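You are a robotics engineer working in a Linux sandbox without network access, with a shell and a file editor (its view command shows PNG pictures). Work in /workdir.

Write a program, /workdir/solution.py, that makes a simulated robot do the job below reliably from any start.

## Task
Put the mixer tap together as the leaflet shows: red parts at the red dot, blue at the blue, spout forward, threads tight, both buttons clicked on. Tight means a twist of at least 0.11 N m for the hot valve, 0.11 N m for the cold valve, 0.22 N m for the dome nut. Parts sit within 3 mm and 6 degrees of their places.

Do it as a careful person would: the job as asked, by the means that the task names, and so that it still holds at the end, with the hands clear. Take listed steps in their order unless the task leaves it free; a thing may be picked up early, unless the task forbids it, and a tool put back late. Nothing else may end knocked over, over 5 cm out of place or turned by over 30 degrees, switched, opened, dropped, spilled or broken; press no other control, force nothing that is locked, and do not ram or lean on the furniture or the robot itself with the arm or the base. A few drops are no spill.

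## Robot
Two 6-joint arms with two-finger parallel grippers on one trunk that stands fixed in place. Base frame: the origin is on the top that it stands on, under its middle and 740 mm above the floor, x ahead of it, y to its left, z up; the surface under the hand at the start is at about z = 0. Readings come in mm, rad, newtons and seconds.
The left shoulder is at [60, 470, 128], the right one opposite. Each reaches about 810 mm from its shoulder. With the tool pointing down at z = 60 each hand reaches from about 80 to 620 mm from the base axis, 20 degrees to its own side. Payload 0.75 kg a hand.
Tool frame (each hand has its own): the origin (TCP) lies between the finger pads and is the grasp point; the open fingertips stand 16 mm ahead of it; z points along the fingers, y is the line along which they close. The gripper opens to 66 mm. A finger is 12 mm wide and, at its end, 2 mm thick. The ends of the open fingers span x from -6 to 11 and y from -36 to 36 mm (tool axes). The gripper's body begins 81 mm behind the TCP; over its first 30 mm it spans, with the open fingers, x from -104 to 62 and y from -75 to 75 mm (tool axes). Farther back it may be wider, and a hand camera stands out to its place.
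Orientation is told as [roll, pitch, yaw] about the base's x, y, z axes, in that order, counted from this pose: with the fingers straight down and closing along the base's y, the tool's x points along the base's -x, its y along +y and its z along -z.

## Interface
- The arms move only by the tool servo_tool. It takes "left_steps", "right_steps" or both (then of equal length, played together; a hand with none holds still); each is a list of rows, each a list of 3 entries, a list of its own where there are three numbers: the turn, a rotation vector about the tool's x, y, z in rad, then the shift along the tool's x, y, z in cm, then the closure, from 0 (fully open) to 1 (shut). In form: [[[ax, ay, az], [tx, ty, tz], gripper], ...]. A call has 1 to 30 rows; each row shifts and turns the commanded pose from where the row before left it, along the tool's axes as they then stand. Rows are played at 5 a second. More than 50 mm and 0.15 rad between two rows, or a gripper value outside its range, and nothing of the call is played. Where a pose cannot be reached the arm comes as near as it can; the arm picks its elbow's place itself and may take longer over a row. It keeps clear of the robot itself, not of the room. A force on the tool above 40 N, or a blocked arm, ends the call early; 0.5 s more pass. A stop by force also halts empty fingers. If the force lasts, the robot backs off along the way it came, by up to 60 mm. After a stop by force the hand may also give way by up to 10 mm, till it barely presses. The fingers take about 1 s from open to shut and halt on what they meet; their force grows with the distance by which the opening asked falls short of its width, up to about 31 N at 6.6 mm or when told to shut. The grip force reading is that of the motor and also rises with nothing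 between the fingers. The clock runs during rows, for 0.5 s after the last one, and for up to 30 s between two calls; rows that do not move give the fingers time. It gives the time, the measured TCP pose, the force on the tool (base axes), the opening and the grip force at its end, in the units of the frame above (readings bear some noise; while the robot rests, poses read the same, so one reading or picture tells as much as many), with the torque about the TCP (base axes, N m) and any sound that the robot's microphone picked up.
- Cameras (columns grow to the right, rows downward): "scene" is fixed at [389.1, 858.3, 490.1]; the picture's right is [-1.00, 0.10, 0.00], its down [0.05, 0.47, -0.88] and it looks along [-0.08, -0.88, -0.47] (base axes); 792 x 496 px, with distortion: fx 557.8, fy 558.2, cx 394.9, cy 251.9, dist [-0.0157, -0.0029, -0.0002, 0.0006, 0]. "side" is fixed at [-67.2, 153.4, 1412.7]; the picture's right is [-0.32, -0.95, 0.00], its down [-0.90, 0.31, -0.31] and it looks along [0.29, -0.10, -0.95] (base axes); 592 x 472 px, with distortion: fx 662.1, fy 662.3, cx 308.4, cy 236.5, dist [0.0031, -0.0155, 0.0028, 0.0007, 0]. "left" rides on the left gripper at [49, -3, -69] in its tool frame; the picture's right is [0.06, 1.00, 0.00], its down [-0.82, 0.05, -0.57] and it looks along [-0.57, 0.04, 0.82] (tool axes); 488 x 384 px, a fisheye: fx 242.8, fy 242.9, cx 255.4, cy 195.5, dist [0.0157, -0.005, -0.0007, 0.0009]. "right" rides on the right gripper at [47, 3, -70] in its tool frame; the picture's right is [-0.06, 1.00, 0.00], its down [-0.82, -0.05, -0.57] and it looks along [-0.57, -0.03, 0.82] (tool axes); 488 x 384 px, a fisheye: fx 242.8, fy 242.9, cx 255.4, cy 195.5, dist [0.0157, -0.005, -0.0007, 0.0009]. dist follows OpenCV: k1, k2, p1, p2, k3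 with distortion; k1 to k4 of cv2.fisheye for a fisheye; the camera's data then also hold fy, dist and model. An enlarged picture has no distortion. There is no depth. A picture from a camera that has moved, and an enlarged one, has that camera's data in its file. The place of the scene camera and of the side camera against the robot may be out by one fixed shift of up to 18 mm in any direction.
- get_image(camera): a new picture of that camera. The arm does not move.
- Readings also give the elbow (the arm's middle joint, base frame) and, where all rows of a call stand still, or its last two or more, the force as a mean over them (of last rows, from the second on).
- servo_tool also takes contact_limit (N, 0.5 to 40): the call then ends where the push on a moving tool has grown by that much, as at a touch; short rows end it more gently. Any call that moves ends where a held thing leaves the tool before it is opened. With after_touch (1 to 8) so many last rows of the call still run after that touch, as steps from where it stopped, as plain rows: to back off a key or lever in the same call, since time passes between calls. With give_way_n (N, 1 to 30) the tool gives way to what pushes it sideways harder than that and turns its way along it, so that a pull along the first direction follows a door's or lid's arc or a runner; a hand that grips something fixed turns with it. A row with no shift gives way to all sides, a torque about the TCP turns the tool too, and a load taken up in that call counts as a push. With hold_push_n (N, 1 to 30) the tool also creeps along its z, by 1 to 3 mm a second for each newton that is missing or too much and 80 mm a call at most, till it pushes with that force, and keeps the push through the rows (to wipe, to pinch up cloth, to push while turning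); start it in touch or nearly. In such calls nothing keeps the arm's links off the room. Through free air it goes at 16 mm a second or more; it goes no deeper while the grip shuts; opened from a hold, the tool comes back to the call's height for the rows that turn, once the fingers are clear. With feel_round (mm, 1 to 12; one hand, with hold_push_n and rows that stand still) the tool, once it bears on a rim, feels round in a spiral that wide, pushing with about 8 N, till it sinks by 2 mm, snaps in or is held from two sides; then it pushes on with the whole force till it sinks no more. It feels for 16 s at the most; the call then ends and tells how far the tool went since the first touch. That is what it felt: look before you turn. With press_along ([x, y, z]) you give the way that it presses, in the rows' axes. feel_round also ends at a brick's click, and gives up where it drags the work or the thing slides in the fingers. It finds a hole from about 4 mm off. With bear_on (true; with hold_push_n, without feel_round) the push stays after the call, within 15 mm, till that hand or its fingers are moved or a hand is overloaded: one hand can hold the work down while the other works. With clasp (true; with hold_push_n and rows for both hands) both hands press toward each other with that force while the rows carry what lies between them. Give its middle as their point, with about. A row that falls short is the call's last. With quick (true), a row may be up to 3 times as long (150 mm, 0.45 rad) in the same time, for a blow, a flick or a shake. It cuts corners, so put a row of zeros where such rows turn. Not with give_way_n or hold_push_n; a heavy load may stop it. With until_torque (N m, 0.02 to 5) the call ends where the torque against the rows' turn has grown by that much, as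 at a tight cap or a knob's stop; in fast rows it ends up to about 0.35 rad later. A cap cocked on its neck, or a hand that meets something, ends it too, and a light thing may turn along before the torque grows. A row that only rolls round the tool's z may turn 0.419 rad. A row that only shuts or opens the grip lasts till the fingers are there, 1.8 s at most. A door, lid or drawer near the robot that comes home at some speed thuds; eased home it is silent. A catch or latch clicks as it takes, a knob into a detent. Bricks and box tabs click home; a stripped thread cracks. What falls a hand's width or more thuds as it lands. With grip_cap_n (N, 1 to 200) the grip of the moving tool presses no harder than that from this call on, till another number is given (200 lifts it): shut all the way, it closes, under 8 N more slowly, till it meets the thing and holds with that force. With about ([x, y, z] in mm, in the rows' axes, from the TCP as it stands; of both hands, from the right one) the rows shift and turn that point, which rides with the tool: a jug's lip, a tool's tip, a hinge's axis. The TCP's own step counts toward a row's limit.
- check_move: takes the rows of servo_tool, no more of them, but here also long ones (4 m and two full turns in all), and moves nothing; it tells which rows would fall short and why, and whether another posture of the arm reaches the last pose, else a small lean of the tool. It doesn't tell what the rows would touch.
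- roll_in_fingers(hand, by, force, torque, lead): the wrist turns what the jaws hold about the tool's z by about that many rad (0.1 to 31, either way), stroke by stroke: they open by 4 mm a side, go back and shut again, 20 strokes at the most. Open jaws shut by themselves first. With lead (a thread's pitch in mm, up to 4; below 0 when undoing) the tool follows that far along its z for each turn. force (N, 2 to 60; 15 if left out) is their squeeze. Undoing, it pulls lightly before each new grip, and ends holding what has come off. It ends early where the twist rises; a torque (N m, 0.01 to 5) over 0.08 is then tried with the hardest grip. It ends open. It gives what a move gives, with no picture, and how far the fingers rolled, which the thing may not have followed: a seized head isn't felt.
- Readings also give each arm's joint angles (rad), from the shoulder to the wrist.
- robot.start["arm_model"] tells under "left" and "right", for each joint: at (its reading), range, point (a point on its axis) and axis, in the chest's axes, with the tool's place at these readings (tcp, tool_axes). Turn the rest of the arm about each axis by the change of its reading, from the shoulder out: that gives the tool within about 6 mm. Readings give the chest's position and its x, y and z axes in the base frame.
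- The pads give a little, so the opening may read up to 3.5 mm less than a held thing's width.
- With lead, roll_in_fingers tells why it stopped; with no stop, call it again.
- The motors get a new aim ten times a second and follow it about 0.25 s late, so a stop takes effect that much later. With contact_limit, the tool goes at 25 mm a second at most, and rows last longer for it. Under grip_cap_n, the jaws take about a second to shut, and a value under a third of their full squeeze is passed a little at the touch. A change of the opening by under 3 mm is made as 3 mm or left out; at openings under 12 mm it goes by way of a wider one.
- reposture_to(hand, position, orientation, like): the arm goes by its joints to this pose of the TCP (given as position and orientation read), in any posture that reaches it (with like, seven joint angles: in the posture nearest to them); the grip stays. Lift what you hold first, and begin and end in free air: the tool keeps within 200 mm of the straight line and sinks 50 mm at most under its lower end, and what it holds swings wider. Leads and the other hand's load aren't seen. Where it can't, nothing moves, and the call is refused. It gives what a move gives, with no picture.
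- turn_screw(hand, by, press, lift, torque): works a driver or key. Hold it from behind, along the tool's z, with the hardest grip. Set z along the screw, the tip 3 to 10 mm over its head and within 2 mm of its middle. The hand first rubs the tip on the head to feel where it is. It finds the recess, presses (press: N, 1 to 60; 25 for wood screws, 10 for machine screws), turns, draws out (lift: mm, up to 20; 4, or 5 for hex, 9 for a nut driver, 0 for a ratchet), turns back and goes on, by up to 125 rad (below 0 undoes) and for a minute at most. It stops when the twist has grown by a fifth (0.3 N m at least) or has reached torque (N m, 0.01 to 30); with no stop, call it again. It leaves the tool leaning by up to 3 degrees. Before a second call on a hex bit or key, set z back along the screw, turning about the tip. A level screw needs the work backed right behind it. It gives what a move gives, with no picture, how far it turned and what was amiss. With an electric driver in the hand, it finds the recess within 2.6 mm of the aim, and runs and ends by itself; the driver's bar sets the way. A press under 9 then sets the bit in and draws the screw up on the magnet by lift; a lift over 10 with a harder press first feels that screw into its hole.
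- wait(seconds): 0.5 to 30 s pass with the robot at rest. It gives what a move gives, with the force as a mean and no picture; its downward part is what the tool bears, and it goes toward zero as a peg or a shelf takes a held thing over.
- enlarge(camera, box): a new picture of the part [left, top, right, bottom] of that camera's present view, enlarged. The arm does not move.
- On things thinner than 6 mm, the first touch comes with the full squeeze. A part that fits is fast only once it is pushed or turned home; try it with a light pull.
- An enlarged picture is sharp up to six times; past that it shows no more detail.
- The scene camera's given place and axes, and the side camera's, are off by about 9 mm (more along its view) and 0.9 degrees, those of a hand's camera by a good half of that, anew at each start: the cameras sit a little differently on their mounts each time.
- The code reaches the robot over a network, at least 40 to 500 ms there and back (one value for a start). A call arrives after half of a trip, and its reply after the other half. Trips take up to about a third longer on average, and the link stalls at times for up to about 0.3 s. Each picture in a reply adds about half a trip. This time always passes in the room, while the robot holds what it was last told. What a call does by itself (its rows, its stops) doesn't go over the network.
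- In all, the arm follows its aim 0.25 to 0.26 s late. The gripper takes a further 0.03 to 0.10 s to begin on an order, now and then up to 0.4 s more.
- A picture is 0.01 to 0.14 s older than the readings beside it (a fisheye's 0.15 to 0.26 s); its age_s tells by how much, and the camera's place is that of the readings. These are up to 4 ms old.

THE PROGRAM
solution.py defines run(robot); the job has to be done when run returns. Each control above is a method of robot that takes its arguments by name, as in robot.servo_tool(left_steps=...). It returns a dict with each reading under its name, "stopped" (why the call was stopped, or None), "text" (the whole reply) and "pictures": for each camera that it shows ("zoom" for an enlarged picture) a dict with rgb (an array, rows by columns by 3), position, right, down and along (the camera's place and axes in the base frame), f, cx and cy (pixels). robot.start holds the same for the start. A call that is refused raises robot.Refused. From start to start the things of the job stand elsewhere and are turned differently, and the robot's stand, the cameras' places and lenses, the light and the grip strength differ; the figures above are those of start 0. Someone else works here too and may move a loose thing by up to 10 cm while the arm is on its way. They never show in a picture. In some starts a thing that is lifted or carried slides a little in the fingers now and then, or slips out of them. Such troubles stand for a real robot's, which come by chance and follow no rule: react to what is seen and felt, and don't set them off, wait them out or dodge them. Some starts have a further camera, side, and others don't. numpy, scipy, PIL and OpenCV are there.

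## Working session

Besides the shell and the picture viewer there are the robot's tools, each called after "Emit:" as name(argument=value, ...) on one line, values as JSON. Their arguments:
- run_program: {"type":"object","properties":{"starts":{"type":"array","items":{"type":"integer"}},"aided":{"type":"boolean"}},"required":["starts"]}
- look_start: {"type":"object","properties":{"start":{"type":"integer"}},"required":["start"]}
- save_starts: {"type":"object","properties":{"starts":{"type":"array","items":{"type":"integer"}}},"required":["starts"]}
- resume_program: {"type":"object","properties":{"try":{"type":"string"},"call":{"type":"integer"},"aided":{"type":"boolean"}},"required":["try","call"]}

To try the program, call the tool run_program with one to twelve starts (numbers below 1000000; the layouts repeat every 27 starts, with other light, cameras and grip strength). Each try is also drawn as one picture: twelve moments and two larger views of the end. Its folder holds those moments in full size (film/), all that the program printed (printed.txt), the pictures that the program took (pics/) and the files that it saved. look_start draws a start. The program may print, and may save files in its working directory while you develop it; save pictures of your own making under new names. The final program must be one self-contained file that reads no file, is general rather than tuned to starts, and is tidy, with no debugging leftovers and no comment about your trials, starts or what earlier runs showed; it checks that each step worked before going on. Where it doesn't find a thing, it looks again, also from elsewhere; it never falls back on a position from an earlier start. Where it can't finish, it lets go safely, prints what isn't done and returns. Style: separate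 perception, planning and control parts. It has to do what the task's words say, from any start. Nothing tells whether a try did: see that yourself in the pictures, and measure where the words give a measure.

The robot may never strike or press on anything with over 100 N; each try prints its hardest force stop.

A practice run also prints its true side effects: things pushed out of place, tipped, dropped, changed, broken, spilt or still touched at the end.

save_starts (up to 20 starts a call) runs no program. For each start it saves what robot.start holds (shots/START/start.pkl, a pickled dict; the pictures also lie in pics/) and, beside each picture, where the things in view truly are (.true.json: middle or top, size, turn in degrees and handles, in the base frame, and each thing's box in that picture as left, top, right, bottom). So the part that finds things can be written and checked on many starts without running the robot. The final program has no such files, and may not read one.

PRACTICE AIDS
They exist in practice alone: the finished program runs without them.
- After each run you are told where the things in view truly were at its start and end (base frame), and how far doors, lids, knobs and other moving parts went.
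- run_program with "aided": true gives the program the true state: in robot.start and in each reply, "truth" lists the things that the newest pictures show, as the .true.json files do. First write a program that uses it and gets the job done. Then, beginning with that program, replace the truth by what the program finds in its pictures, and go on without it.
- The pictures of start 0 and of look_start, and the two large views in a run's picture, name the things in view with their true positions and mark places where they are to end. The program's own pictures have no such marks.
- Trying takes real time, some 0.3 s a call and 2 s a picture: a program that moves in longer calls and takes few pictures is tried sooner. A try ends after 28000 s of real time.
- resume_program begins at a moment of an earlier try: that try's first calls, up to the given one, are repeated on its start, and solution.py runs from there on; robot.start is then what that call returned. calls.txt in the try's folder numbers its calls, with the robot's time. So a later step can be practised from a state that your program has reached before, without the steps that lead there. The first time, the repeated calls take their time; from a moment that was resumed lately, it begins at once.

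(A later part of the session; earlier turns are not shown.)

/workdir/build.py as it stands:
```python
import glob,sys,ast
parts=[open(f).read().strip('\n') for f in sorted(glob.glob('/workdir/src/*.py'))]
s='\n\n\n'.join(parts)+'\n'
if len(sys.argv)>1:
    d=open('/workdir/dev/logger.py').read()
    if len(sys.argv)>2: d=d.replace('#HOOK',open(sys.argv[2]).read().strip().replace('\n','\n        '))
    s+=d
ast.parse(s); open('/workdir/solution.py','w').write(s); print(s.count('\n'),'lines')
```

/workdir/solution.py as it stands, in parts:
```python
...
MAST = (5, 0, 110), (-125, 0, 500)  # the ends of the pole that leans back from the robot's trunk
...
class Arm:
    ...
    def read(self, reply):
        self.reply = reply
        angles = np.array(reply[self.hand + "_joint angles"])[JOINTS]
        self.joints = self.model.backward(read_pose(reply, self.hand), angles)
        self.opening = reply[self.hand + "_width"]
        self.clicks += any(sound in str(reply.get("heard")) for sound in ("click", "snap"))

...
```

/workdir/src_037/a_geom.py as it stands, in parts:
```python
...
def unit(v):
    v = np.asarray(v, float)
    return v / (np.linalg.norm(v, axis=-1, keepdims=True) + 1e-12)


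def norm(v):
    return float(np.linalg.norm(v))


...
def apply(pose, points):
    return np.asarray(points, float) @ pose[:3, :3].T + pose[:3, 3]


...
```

```bash
cd /workdir && ls runs/043_start236 && grep -v sweep runs/043_start236/log.txt | cut -c1-200 | sed -n 1,90p
```

```text
calls.txt
film
film.png
fits
log.pkl
log.txt
pics
printed.txt
solution.py
[5 956s]   body found [236.8 -14.3] 169
[41 1043s]   furniture 3 [array([390. , 314.9]), array([ 375.7, -252.6]), array([577.1,  16.4])]
[43 1052s] inspect [ 246.9 -188.9   20. ] -> ('cold button', array([ 247.6, -185.1,    7.9]), 1) ['button 0.82 106', 'ring 0.54 69', 'shroud 0.39 85']
[45 1058s] inspect [ 139.2 -260.6   20. ] -> ('hot handle', array([ 139.1, -258.5,   -1.8]), 1) ['handle 0.63 207', 'ring 0.27 40', 'shroud 0.18 56']
[48 1068s] inspect [382.6 220.   20. ] -> ('dome nut', array([384.2, 222.6,   8.1]), 1) ['nut 0.83 245', 'ring 0.54 69', 'shroud 0.32 99']
[50 1073s] inspect [423.3 301.7  20. ] -> ('hot shroud', array([422. , 301.6,   8.4]), 1) ['shroud 0.77 252', 'ring 0.31 113', 'nut 0.34 98']
[52 1078s] inspect [312.4 299.6  20. ] -> ('cold handle', array([310.2, 298.7,   6.9]), 0) ['handle 0.64 213', 'ring 0.29 57', 'shroud 0.23 55']
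[54 1083s] inspect [193.8 327.4  20. ] -> ('hot button', array([190.7, 327.2,  -0.1]), 1) ['button 0.86 112', 'ring 0.21 56', 'shroud 0.19 60']
[56 1089s] inspect [173.4 442.4  20. ] -> None ['ring 0.57 78', 'nut 0.33 97', 'shroud 0.33 68']
[58 1096s] inspect [411.1  97.3  20. ] -> ('upper glide ring', array([407.9, 102. ,  22.4]), 89) ['ring 0.52 123', 'shroud 0.27 79', 'nut 0.30 70']
[61 1108s] inspect [ 539.3 -366.4   20. ] -> ('cold shroud', array([ 541.5, -364.4,    5.9]), 16) ['shroud 0.69 226', 'ring 0.34 114', 'nut 0.30 89']
[61 1108s] ===== install upper glide ring real 159
[61 1108s]  pick upper glide ring left at [407.9 102.   22.4] tilt 89 hold (2.3, 3.8) lean -65 open 56
[64 1124s]    fit ring 0.70 135 [ 1.   1.8  0.8  0.1 -0.3  0.2]
[66 1126s]   trim [0.4 0.2] l w55.4 F[-0.3, 0.2, 1.7]
[68 1129s]   grip 0 l w38.6 F[3.1, -0.6, 4.9]
[68 1129s]   closed off by [-0.5  0.2 -1.5  0.1 -0.1  0.1]
[69 1131s] == set_down  real 178
[72 1140s]    fit ring 0.75 84 [-1.2  0.2  1.2  0.5 -0.2 -0.2]
[72 1140s]   in hand l w38.6 F[0.0, -0.7, 2.9] lie [-129.8  109.8  -70.4] tilt 40.3 yaw -153
[76 1145s]   grip 52 l w51.7 F[0.0, -1.4, 0.2]
[78 1147s]    fit ring 0.19 28 [-1.  -1.2  0.3  1.8 -1.3 -1.1]
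[78 1147s] PRINT Trying again: the upper glide ring is not where it was
[78 1147s] == recover real 194
[80 1149s]   grip 52 l w51.7 F[0.0, -3.3, -1.2]
[81 1150s] ===== install upper glide ring real 197
[81 1150s] == locate upper glide ring [ 116.6 -149.8   12.7]
[87 1167s] inspect [ 102.3 -150.2   20. ] -> ('upper glide ring', array([ 115.3, -147.3,   -0.6]), 0) ['ring 0.73 270', 'shroud 0.38 111', 'nut 0.34 86']
[87 1167s]  pick upper glide ring right at [ 115.3 -147.3   -0.6] tilt 0 hold (2.3, 3.8) lean 0 open 56
[89 1174s]    fit ring 0.80 293 [ 1.2 -0.4 -0.7  0.2 -0.1  0.2]
[90 1176s]   trim [-0.3  0.5] r w55.4 F[-0.8, 1.1, 2.5]
[93 1179s]   grip 0 r w38.8 F[-1.9, -3.3, 13.8]
[93 1179s]   closed off by [-0.6  1.9  1.4  0.3 -0.3 -0.1]
[94 1181s] == offer  upper glide ring real 224
[97 1187s]    tap 0.62 675 [0.6 0.3 0.8 0.3 0.1 0.1] at [237.7 -34.7   0.8]
[97 1187s]    fit ring 0.61 198 [ 0.4  0.2  0.5 -0.3 -0.2  0. ]
[97 1187s]   in hand r w38.8 F[-4.1, -7.6, -2.9] lie [ 1.2  1.6 53.9] tilt 0.3 yaw -45
[101 1190s]    tap 0.63 621 [ 0.4  0.3  0.  -0.  -0.1  0.1] at [238.2 -34.4   0.9]
[101 1190s]    fit ring 0.71 237 [ 0.3  0.4 -0.1  0.4  0.1 -0.1]
[101 1190s]   in hand r w38.8 F[4.3, 9.8, 1.8] lie [-0.4 -0.7 21.4] tilt 0.6 yaw -45
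[103 1192s]   trim [-0.1  0.3] r w38.8 F[3.0, 5.1, 0.2] lie [-0.3 -0.2 21.8] tilt 0.9 yaw -45
[105 1194s]    fit ring 0.83 188 [-0.3 -0.2 -0.1 -0.4  0.2  0. ]
[105 1194s]   in hand r w38.8 F[-0.2, 0.7, 3.3] lie [-0.3  0.3 10. ] tilt 1.0 yaw -45
[107 1197s]   push 2.0 r w38.8 F[2.8, 6.5, 1.7] lie [-0.8 -0.3  1.5] tilt 0.4 yaw -45
[109 1199s]   grip 52 r w51.8 F[-0.8, -1.4, -2.8]
[113 1204s]    tap 0.61 498 [-0.2 -0.7 -1.  -0.  -0.2 -0.2] at [237.9 -35.2  -0.2]
[113 1204s]    slide ring 0.73 144 [ 0.2 -0.1  1.5 -1.2  0.4 -2.6]
[113 1204s]   on tap upper glide ring [-0.  -0.2  1.5] tilt 1.3 yaw -47
[113 1204s] ===== install dome nut real 255
[113 1204s]  pick dome nut left at [384.2 222.6   8.1] tilt 1 hold (20, 8) lean -10 open 56
[116 1214s]    fit nut 0.78 233 [-0.3  2.8  1.  -0.   0.1  0.1]
[117 1216s]   trim [0.5 0.3] l w55.7 F[-0.1, -1.6, 3.1]
[119 1219s]   grip 0 l w39.1 F[1.0, -2.0, 7.6]
[119 1219s]   closed off by [-0.  -0.6 -1.  -0.1 -0.2 -0.2]
[120 1220s] == offer  dome nut real 268
[123 1226s]    tap 0.67 696 [-0.1 -1.3  0.2 -0.1 -0.1  0.3] at [237.8 -36.4   0. ]
[123 1226s]    fit nut 0.76 206 [-0.2 -0.8  0.2  0.   0.5  0.1]
[123 1226s]   in hand l w39.1 F[-3.0, 9.6, -4.6] lie [-0.4  0.4 48.7] tilt 0.6 yaw -164
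[127 1229s]    tap 0.65 452 [ 0.   0.1 -0.2 -0.3 -0.1  0.1] at [237.8 -36.4  -0.2]
[127 1229s]    fit nut 0.73 198 [-0.1  0.1  0.1  0.  -0.2 -0.1]
[127 1229s]   in hand l w39.1 F[3.6, -12.2, 0.9] lie [-0.1 -0.3 15.4] tilt 0.7 yaw -164
[127 1229s]   trim [-0.3  0.2] l w39.1 F[3.6, -12.2, 0.9] lie [-0.1 -0.3 15.4] tilt 0.7 yaw -164
[129 1231s]    fit nut 0.80 213 [ 0.3  0.  -0.4 -0.3  0.5  0.2]
[129 1231s]   in hand l w39.1 F[4.0, -11.5, 2.4] lie [-0.3 -0.7  5.5] tilt 0.1 yaw -164
[131 1234s]   push 2.0 l w39.1 F[0.6, 4.0, -3.3] lie [-0.5 -0.8  5.6] tilt 0.5 yaw -164
[133 1236s]   grip 52 l w52.1 F[-1.0, 3.4, -3.0]
[137 1240s]    tap 0.61 408 [-0.5  0.7  1.8  0.6  0.4 -0.2] at [237.3 -35.7   1.6]
[137 1240s]    slide nut 0.77 222 [-0.2 -0.1  4.  -0.4 -0.7 -0. ]
[137 1240s]   on tap dome nut [-0.1  0.2  4. ] tilt 0.8 yaw -164
[137 1240s] == screw dome nut real 296
[141 1254s]    fit nut 0.81 237 [-2.   1.6  1.  -0.1 -1.2 -0.6]
[143 1256s]   roll 0.00 wrist -2.35 twist -0.01 z 161.9 w 55.9
[144 1256s]    fit nut 0.79 227 [ 1.4 -0.2  0.8 -0.  -0.1  7.7]
[145 1258s]   trim [ 0.2 -0.2] r w55.9 F[-0.6, -2.4, 1.0]
[146 1260s]   grip 0 r w38.9 F[0.9, 0.7, 5.5]
[147 1261s]   push 2.0 r w38.9 F[-2.5, -7.3, -4.1]
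[148 1266s]   roll 5.19 wrist 2.69 twist -0.00 z 156.8 w 38.9
[150 1268s]   grip 54 r w53.9 F[-1.2, -2.8, -3.0]
[152 1271s]    fit nut 0.83 235 [-0.5  0.9 -1.1  0.5  0.3 -4.9]
[158 1277s]   trim [ 0.  -0.7] r w53.9 F[3.5, 6.9, 1.9]
[159 1278s]   grip 0 r w39.1 F[4.3, 8.2, 2.4]
[160 1280s]   push 2.0 r w39.1 F[0.2, 2.5, 0.1]
[161 1284s]   roll 5.15 wrist 2.69 twist 0.05 z 156.1 w 39.1
[163 1287s]   grip 54 r w54.0 F[-0.9, -1.1, -1.3]
[165 1290s]    fit nut 0.84 238 [-1.   0.4 -1.6 -0.2  0.3  0.7]
[168 1293s]   trim [-0.   0.1] r w54.0 F[2.4, 3.8, 1.6]
[169 1295s]   grip 0 r w39.1 F[1.1, 3.6, 1.7]
[170 1296s]   push 2.0 r w39.1 F[0.4, 0.2, -0.3]
[172 1308s]   roll 5.27 wrist 2.69 twist 0.04 z 152.9 w 39.1
[174 1310s]   grip 54 r w54.0 F[-0.6, -1.5, -0.4]
```

View /workdir/runs/043_start236/film.png

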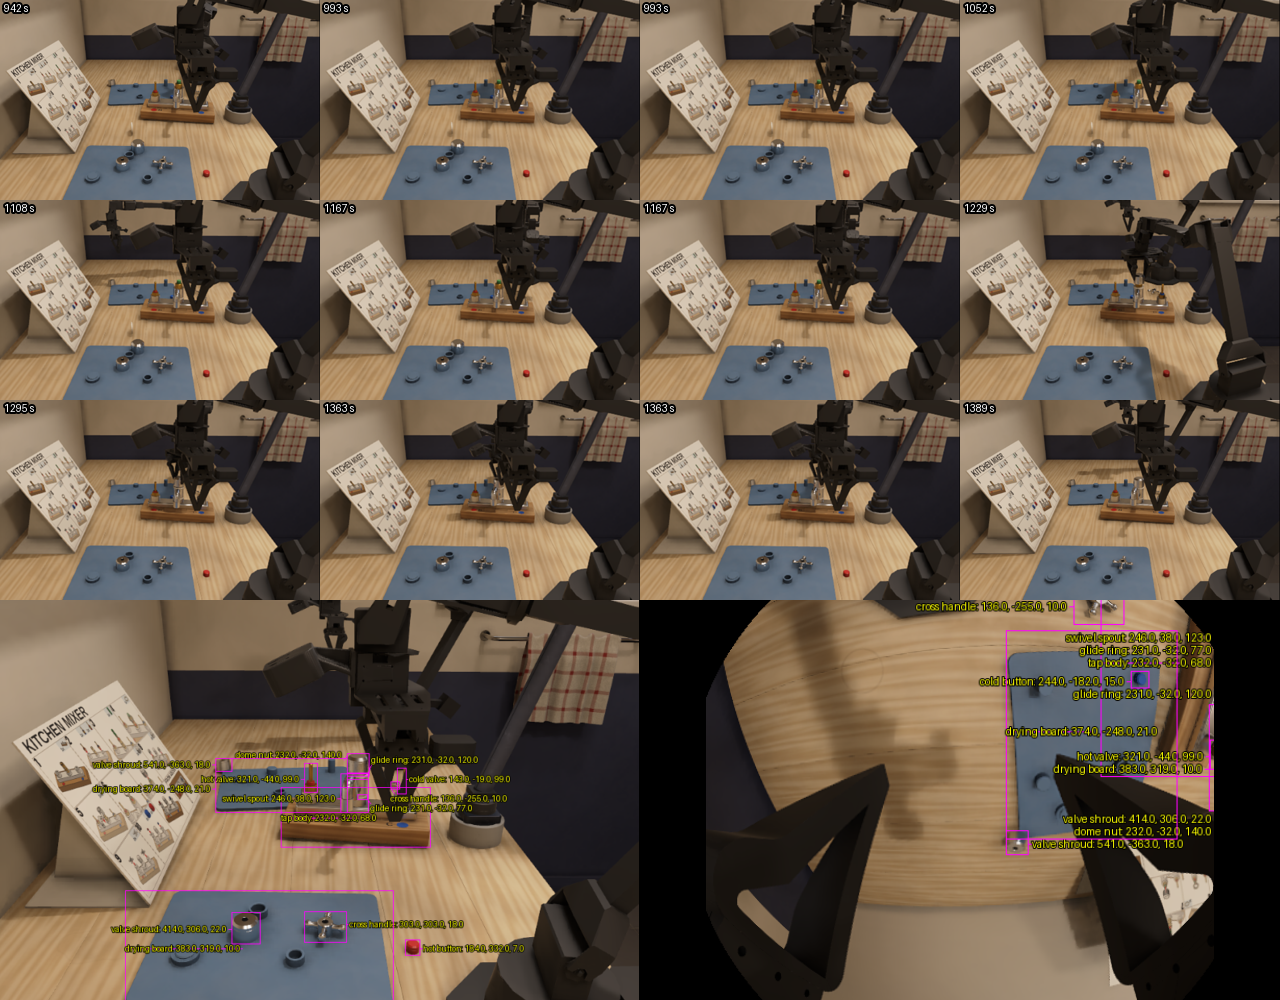

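```bash
cd /workdir && cp -r src src_043 && python build.py && awk 'length>125{print FILENAME": "FNR": "length": "$0}' solution.py; python -m pyflakes solution.py 2>/dev/null; sed -n 1,40p solution.py; grep -n "open(\|pickle\|truth\|trial\|start [0-9]" solution.py
```

```text
2426 lines
solution.py: 1038: 126:             room = min(room, (np.linalg.norm(np.cross(forearm - MAST[0], unit(np.subtract(*MAST))), axis=1).min() - 80) / 150)
solution.py: 1229: 129:                 heights[np.linalg.norm((points - apply(self.furniture[board], (x, y, 0)))[:, :2], axis=1) < radius - inset] = top
solution.py: 1491: 128:         costs = (np.abs(reach - 350) - 130).clip(0) / 25 + (80 - gaps).clip(0) / 12 + np.linalg.norm(spots - near, axis=1) / 200
from functools import cached_property, lru_cache
from itertools import chain, product

import cv2
import numpy as np
from scipy.spatial import ConvexHull
from scipy.spatial.transform import Rotation

cv2.setNumThreads(1)

# ======================================================================================
# Geometry
# ======================================================================================

EX, EY, EZ = np.eye(3)
TOOL_DOWN = np.diag([-1.0, 1.0, -1.0])


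def unit(v):
    v = np.asarray(v, float)
    return v / (np.linalg.norm(v, axis=-1, keepdims=True) + 1e-12)


def norm(v):
    return float(np.linalg.norm(v))


def wrap(angle, period=2 * np.pi):
    return (angle + period / 2) % period - period / 2


def rot(vector):
    return cv2.Rodrigues(np.array(vector, float))[0]


def rotvec(matrix):
    return Rotation.from_matrix(matrix[:3, :3]).as_rotvec()


def frame(rotation=None, position=(0, 0, 0)):
```

```bash
cd /workdir && cat src/g_arm.py
```

```text
# ======================================================================================
# Control: one arm
# ======================================================================================

FRICTION = np.array([2.5, 11.0, 8.0, 3.0, 3.7, 3.0]) * 1e-3  # rad by which each joint trails its command
STIFFNESS = np.array([70.0, 265.0, 250.0, 70.0, 200.0, 9.0])  # N m / rad


class Trouble(Exception):
    """A step did not work out."""


class Arm:
    """Moves one arm to true poses, leading each soft joint by what it has been seen to trail."""

    def __init__(self, robot, hand):
        self.robot, self.hand = robot, hand
        self.model = ArmModel(robot.start, hand)
        self.side = np.sign(self.model.shoulder[1])
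        self.closure = 0.0
        self.part, self.held = None, None  # what the fingers hold, and its pose in the tool's frame
        self.clicks = 0
        self.read(robot.start)
        self.take_up()

    def read(self, reply):
        self.reply = reply
        angles = np.array(reply[self.hand + "_joint angles"])[JOINTS]
        self.joints = self.model.backward(read_pose(reply, self.hand), angles)
        self.opening = reply[self.hand + "_width"]
        self.clicks += any(sound in str(reply.get("heard")) for sound in ("click", "snap"))

    @property
    def pose(self):
        return self.model.tool(self.joints)

    @property
    def load(self):
        """The pose of the held part."""
        return self.pose @ self.held

    @property
    def wrist(self):
        """The last joint's angle, counted the way that tightens a screw."""
        return self.joints[5] * self.model.signs[5]

    @property
    def twist(self):
        """The torque (N m) of the last joint, counted the way that tightens a screw."""
        return -read_pose(self.reply, self.hand)[:3, 2] @ self.reply[self.hand + "_ft_torque"]

    def rates(self, point):
        """How fast a point of the tool moves with each joint."""
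        rates = self.model.jacobian(self.joints)
        return rates[:3] + np.cross(rates[3:].T, self.pose[:3, :3] @ point).T

    def take_up(self):
        """At the start and after a stop the robot's command is the one that holds the arm where it is."""
        self.way = np.zeros(6)  # the way that each joint last turned
        self.slack = np.zeros(6)  # how far the joints are seen to trail beyond their sag and friction
        self.reckon(self.joints + np.eye(6)[5] * self.model.signs[5] * self.twist / STIFFNESS[5])

    def reckon(self, aim):
        """Takes the robot's command, to which all rows are added, to be this aim."""
        self.aim, self.command = aim, self.model.forward(aim - self.model.sag(aim))

    def play(self, aims, **options):
        """Sends these aims of the joints, one a row; gives the reason for a stop, if there was one."""
        rows = []
        for aim in aims:
            before = self.command
            self.reckon(aim)
            step = inverse(before) @ self.command
            count = int(max(norm(step[:3, 3]) / 48, norm(rotvec(step)) / 0.145)) + 1
            part, ahead = rotvec(step) / count, step[:3, 3] / count / 10
            rows += [[part.tolist(), (rot(-k * part) @ ahead).tolist(), self.closure] for k in range(count)]
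        return self._send(rows, **options)

    def _send(self, rows, **options):
        for first in range(0, len(rows), 30):
            self.read(self.robot.servo_tool(**{self.hand + "_steps": rows[first:first + 30]}, **options))
            if self.reply["stopped"]:
                self.take_up()
                break
        return self.reply["stopped"]

    def roll(self, angle, step=0.4, **options):
        """Turns the last joint alone."""
        count = int(abs(angle) / step) + 1
        self.reckon(self.aim + np.eye(6)[5] * angle * self.model.signs[5])
        return self._send([[[0, 0, angle / count], [0, 0, 0], self.closure]] * count, **options)

    def follow(self, path, learn=True):
        """Takes the joints through the path; in free air it learns how far they trail."""
        aims, last = [], self.joints
        for joints in path:
            moving = np.abs(joints - last) > 0.002
            self.way = np.where(moving, np.sign(joints - last), self.way)
            last = np.where(moving, joints, last)
            aims.append(joints + self.slack + self.way * FRICTION)
        stopped = self.play(aims)
        if stopped:
            raise Trouble(stopped)
        if learn:
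            if norm((self.model.tool(path[-1]) - self.pose)[:3, 3]) > 30:
                raise Trouble(f"the {self.hand} hand does not get to where it was sent")
            self.slack = (self.slack + 0.7 * (path[-1] - self.joints).clip(-0.03, 0.03)).clip(-0.04, 0.04)

    def sweep(self, path):
        """A long way through free air; some of what is missed at its end is put down to a misreckoned command."""
        self.slack = np.zeros(6)
        self.follow(path)
        self.reckon(self.aim - 0.4 * self.slack)
        self.slack *= 0.6

    def straight(self, goal, step=12.0):
        """Joints along a straight line from here to the goal."""
        start, joints = self.pose, self.joints
        change = difference(start, goal)
        count = int(max(norm(change[:3]) / step, norm(change[3:]) / (step / 200))) + 1
        path = []
        for share in np.arange(1, count + 1) / count:
            joints = self.model.joints_for(nudged(start, change * share), joints)
            path.append(joints)
        return path

    def move(self, goal, step=12.0, learn=True):
        self.follow(self.straight(goal, step), learn)

    def trim(self, point, goal, within=0.6, tries=5):
        """Brings a point of the tool over the goal by the wrist alone, which sticks least."""
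        for _ in range(tries):
            miss = (goal - apply(self.pose, point))[:2]
            if norm(miss) < within:
                return
            if norm(miss) > 14:
                raise Trouble(f"the {self.hand} hand is held off its place")
            ease = np.array([0.1, 0.0, 0.15, 1.0, 1.0, 0.0])
            step = ease * np.linalg.lstsq(self.rates(point)[:2] * ease, miss, rcond=None)[0]
            way = np.where(np.abs(step) > 0.0015, np.sign(step), self.way)
            stopped = self.play([self.aim + 0.8 * step + 0.7 * (way - self.way) * FRICTION])
            if stopped:
                raise Trouble(stopped)
            self.way = way
            self.slack = np.where(ease == 1, self.aim - self.joints - way * FRICTION, self.slack)

    def lean(self, joints, rows):
        """Aims at these joints, whatever holds the arm back."""
        lead = joints - self.joints
        self.way = np.sign(lead) * (np.abs(lead) > 0.004)
        goal = joints + self.slack + self.way * FRICTION
        return self.play([self.aim + (goal - self.aim) * (k + 1) / rows for k in range(rows)])

    def bend(self, force, point=(0, 0, 0)):
        """By how much the joints give when a point of the tool bears on something with this force."""
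        return self.rates(point).T @ force / 1000 / STIFFNESS

    def push(self, force, point=(0, 0, 0), rows=3):
        return self.lean(self.joints + self.bend(force, point), rows)

    def drag(self, by):
        """Slides what the fingers hold over the table. The waist is weak, so the way zigzags along the arm."""
        start, force, by = self.pose, 13.0, by * [1, 1, 0]
        for _ in range(30):
            gone = (self.pose - start)[:3, 3] * [1, 1, 0]
            if norm(by - gone) < 9:
                return
            way = unit(by) * min(gone @ unit(by) + 25, norm(by)) - gone
            out = unit((self.pose[:3, 3] - self.model.shoulder) * [1, 1, 0])
            aside = np.clip(way @ np.cross(EZ, out), -16, 16)
            step = np.cross(EZ, out) * aside + out * np.copysign(np.clip(abs(way @ out), abs(aside), 20), way @ out)
            goal = moved(start, gone + step + EZ)
            if self.lean(self.model.joints_for(goal, self.joints) + self.bend(force * unit(step), EZ * TIP), 5):
                return
            force = np.clip(force + 0.2 * (goal - self.pose)[:3, 3] @ unit(step), 6, 18)

    def feel(self, direction):
        """Bears on a rim, and feels round on it for the way in. Only a stop makes the robot's command known again."""
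        way, still = self.pose[:3, :3].T @ direction, [0, 0, 0]
        if not self._send([[still, still, self.closure]] * 2, hold_push_n=8, feel_round=4, press_along=way.tolist()):
            self._send([[still, (way / 10).tolist(), self.closure]] * 15, contact_limit=0.5)
        self.take_up()

    def relax(self):
        """Stops leaning on anything."""
        self.push(np.zeros(3), rows=2)

    def spread(self, opening):
        """Sets the opening that the fingers take during the next move."""
        self.closure = float(np.clip(1 - opening / FULL_OPENING, 0, 1))

    def grip(self, opening):
        self.spread(opening)
        self._send([[[0, 0, 0], [0, 0, 0], self.closure]])

    def look(self, centre=None, radius=0.0):
        """A picture from the hand's camera: all of it, or enlarged round a ball of this radius."""
        camera = self.model.camera(self.joints)
        if centre is None:
            reply = self.robot.get_image(camera=self.hand)
        else:
            lens, seen = self.model.lens, apply(inverse(camera), centre)
            half = max(radius * lens.focal[0] / norm(seen), 30)
            size = np.array([lens.width, lens.height])
            middle = lens.project(seen).clip(half / 2, size - half / 2)
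            box = np.r_[(middle - half).clip(0), np.minimum(middle + half, size)]
            reply = self.robot.enlarge(camera=self.hand, box=[int(round(edge)) for edge in box])
        picture = Picture(next(iter(reply["pictures"].values())))
        picture.pose = camera @ inverse(self.model.forward(self.joints) @ self.model.told_mount) @ picture.told
        picture.screen = Shape().include(fingers_screen(self.opening), self.pose, 0)
        return picture
```

```bash
cd /workdir && grep -n -B4 -A3 "room = min(room, (np.linalg" src/e_kin.py && python - <<'E'
import re
def sub(f,a,b):
    s=open(f).read(); assert s.count(a)==1,(f,a); open(f,'w').write(s.replace(a,b))
sub('src/e_kin.py',"""            room = min(room, (np.linalg.norm(np.cross(forearm - MAST[0], unit(np.subtract(*MAST))), axis=1).min() - 80) / 150)
""","""            gap = np.linalg.norm(np.cross(forearm - MAST[0], unit(np.subtract(*MAST))), axis=1).min()
            room = min(room, (gap - 80) / 150)
""")
sub('src/f_plan.py',"""                heights[np.linalg.norm((points - apply(self.furniture[board], (x, y, 0)))[:, :2], axis=1) < radius - inset] = top
""","""                stand = apply(self.furniture[board], (x, y, 0))
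                heights[np.linalg.norm((points - stand)[:, :2], axis=1) < radius - inset] = top
""")
sub('src/f_plan.py',"""        costs = (np.abs(reach - 350) - 130).clip(0) / 25 + (80 - gaps).clip(0) / 12 + np.linalg.norm(spots - near, axis=1) / 200
""","""        costs = ((np.abs(reach - 350) - 130).clip(0) / 25 + (80 - gaps).clip(0) / 12
                 + np.linalg.norm(spots - near, axis=1) / 200)
""")
sub('src/a_geom.py','from functools import cached_property','''"""Puts a mixer tap together with two arms and their hand cameras.

Perception fits the outlines of known shapes to the pictures, planning chooses arms, grasps and paths,
and control carries each step out, checks it by sight and tries it again if it did not work.
"""
from functools import cached_property''')
E
python build.py && cp solution.py tmp/clean_044.py && awk 'length>125' solution.py; python -c "import solution"
```

```text
99-        """How far (rad) these joints are from their stops, a stretched elbow, a straight wrist and the mast."""
100-        room = np.minimum(joints - self.limits[:, 0], self.limits[:, 1] - joints).min() - 0.04
101-        if joints[0] > 1.5:
102-            forearm = np.linspace(*self.chain(joints)[:2], 10)
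103:            room = min(room, (np.linalg.norm(np.cross(forearm - MAST[0], unit(np.subtract(*MAST))), axis=1).min() - 80) / 150)
104-        return min(room, joints[2] + self.errors[2] - self.crook - 0.25, joints[4] - 0.3, 2.2 - abs(joints[3]))
105-
106-
2434 lines
```

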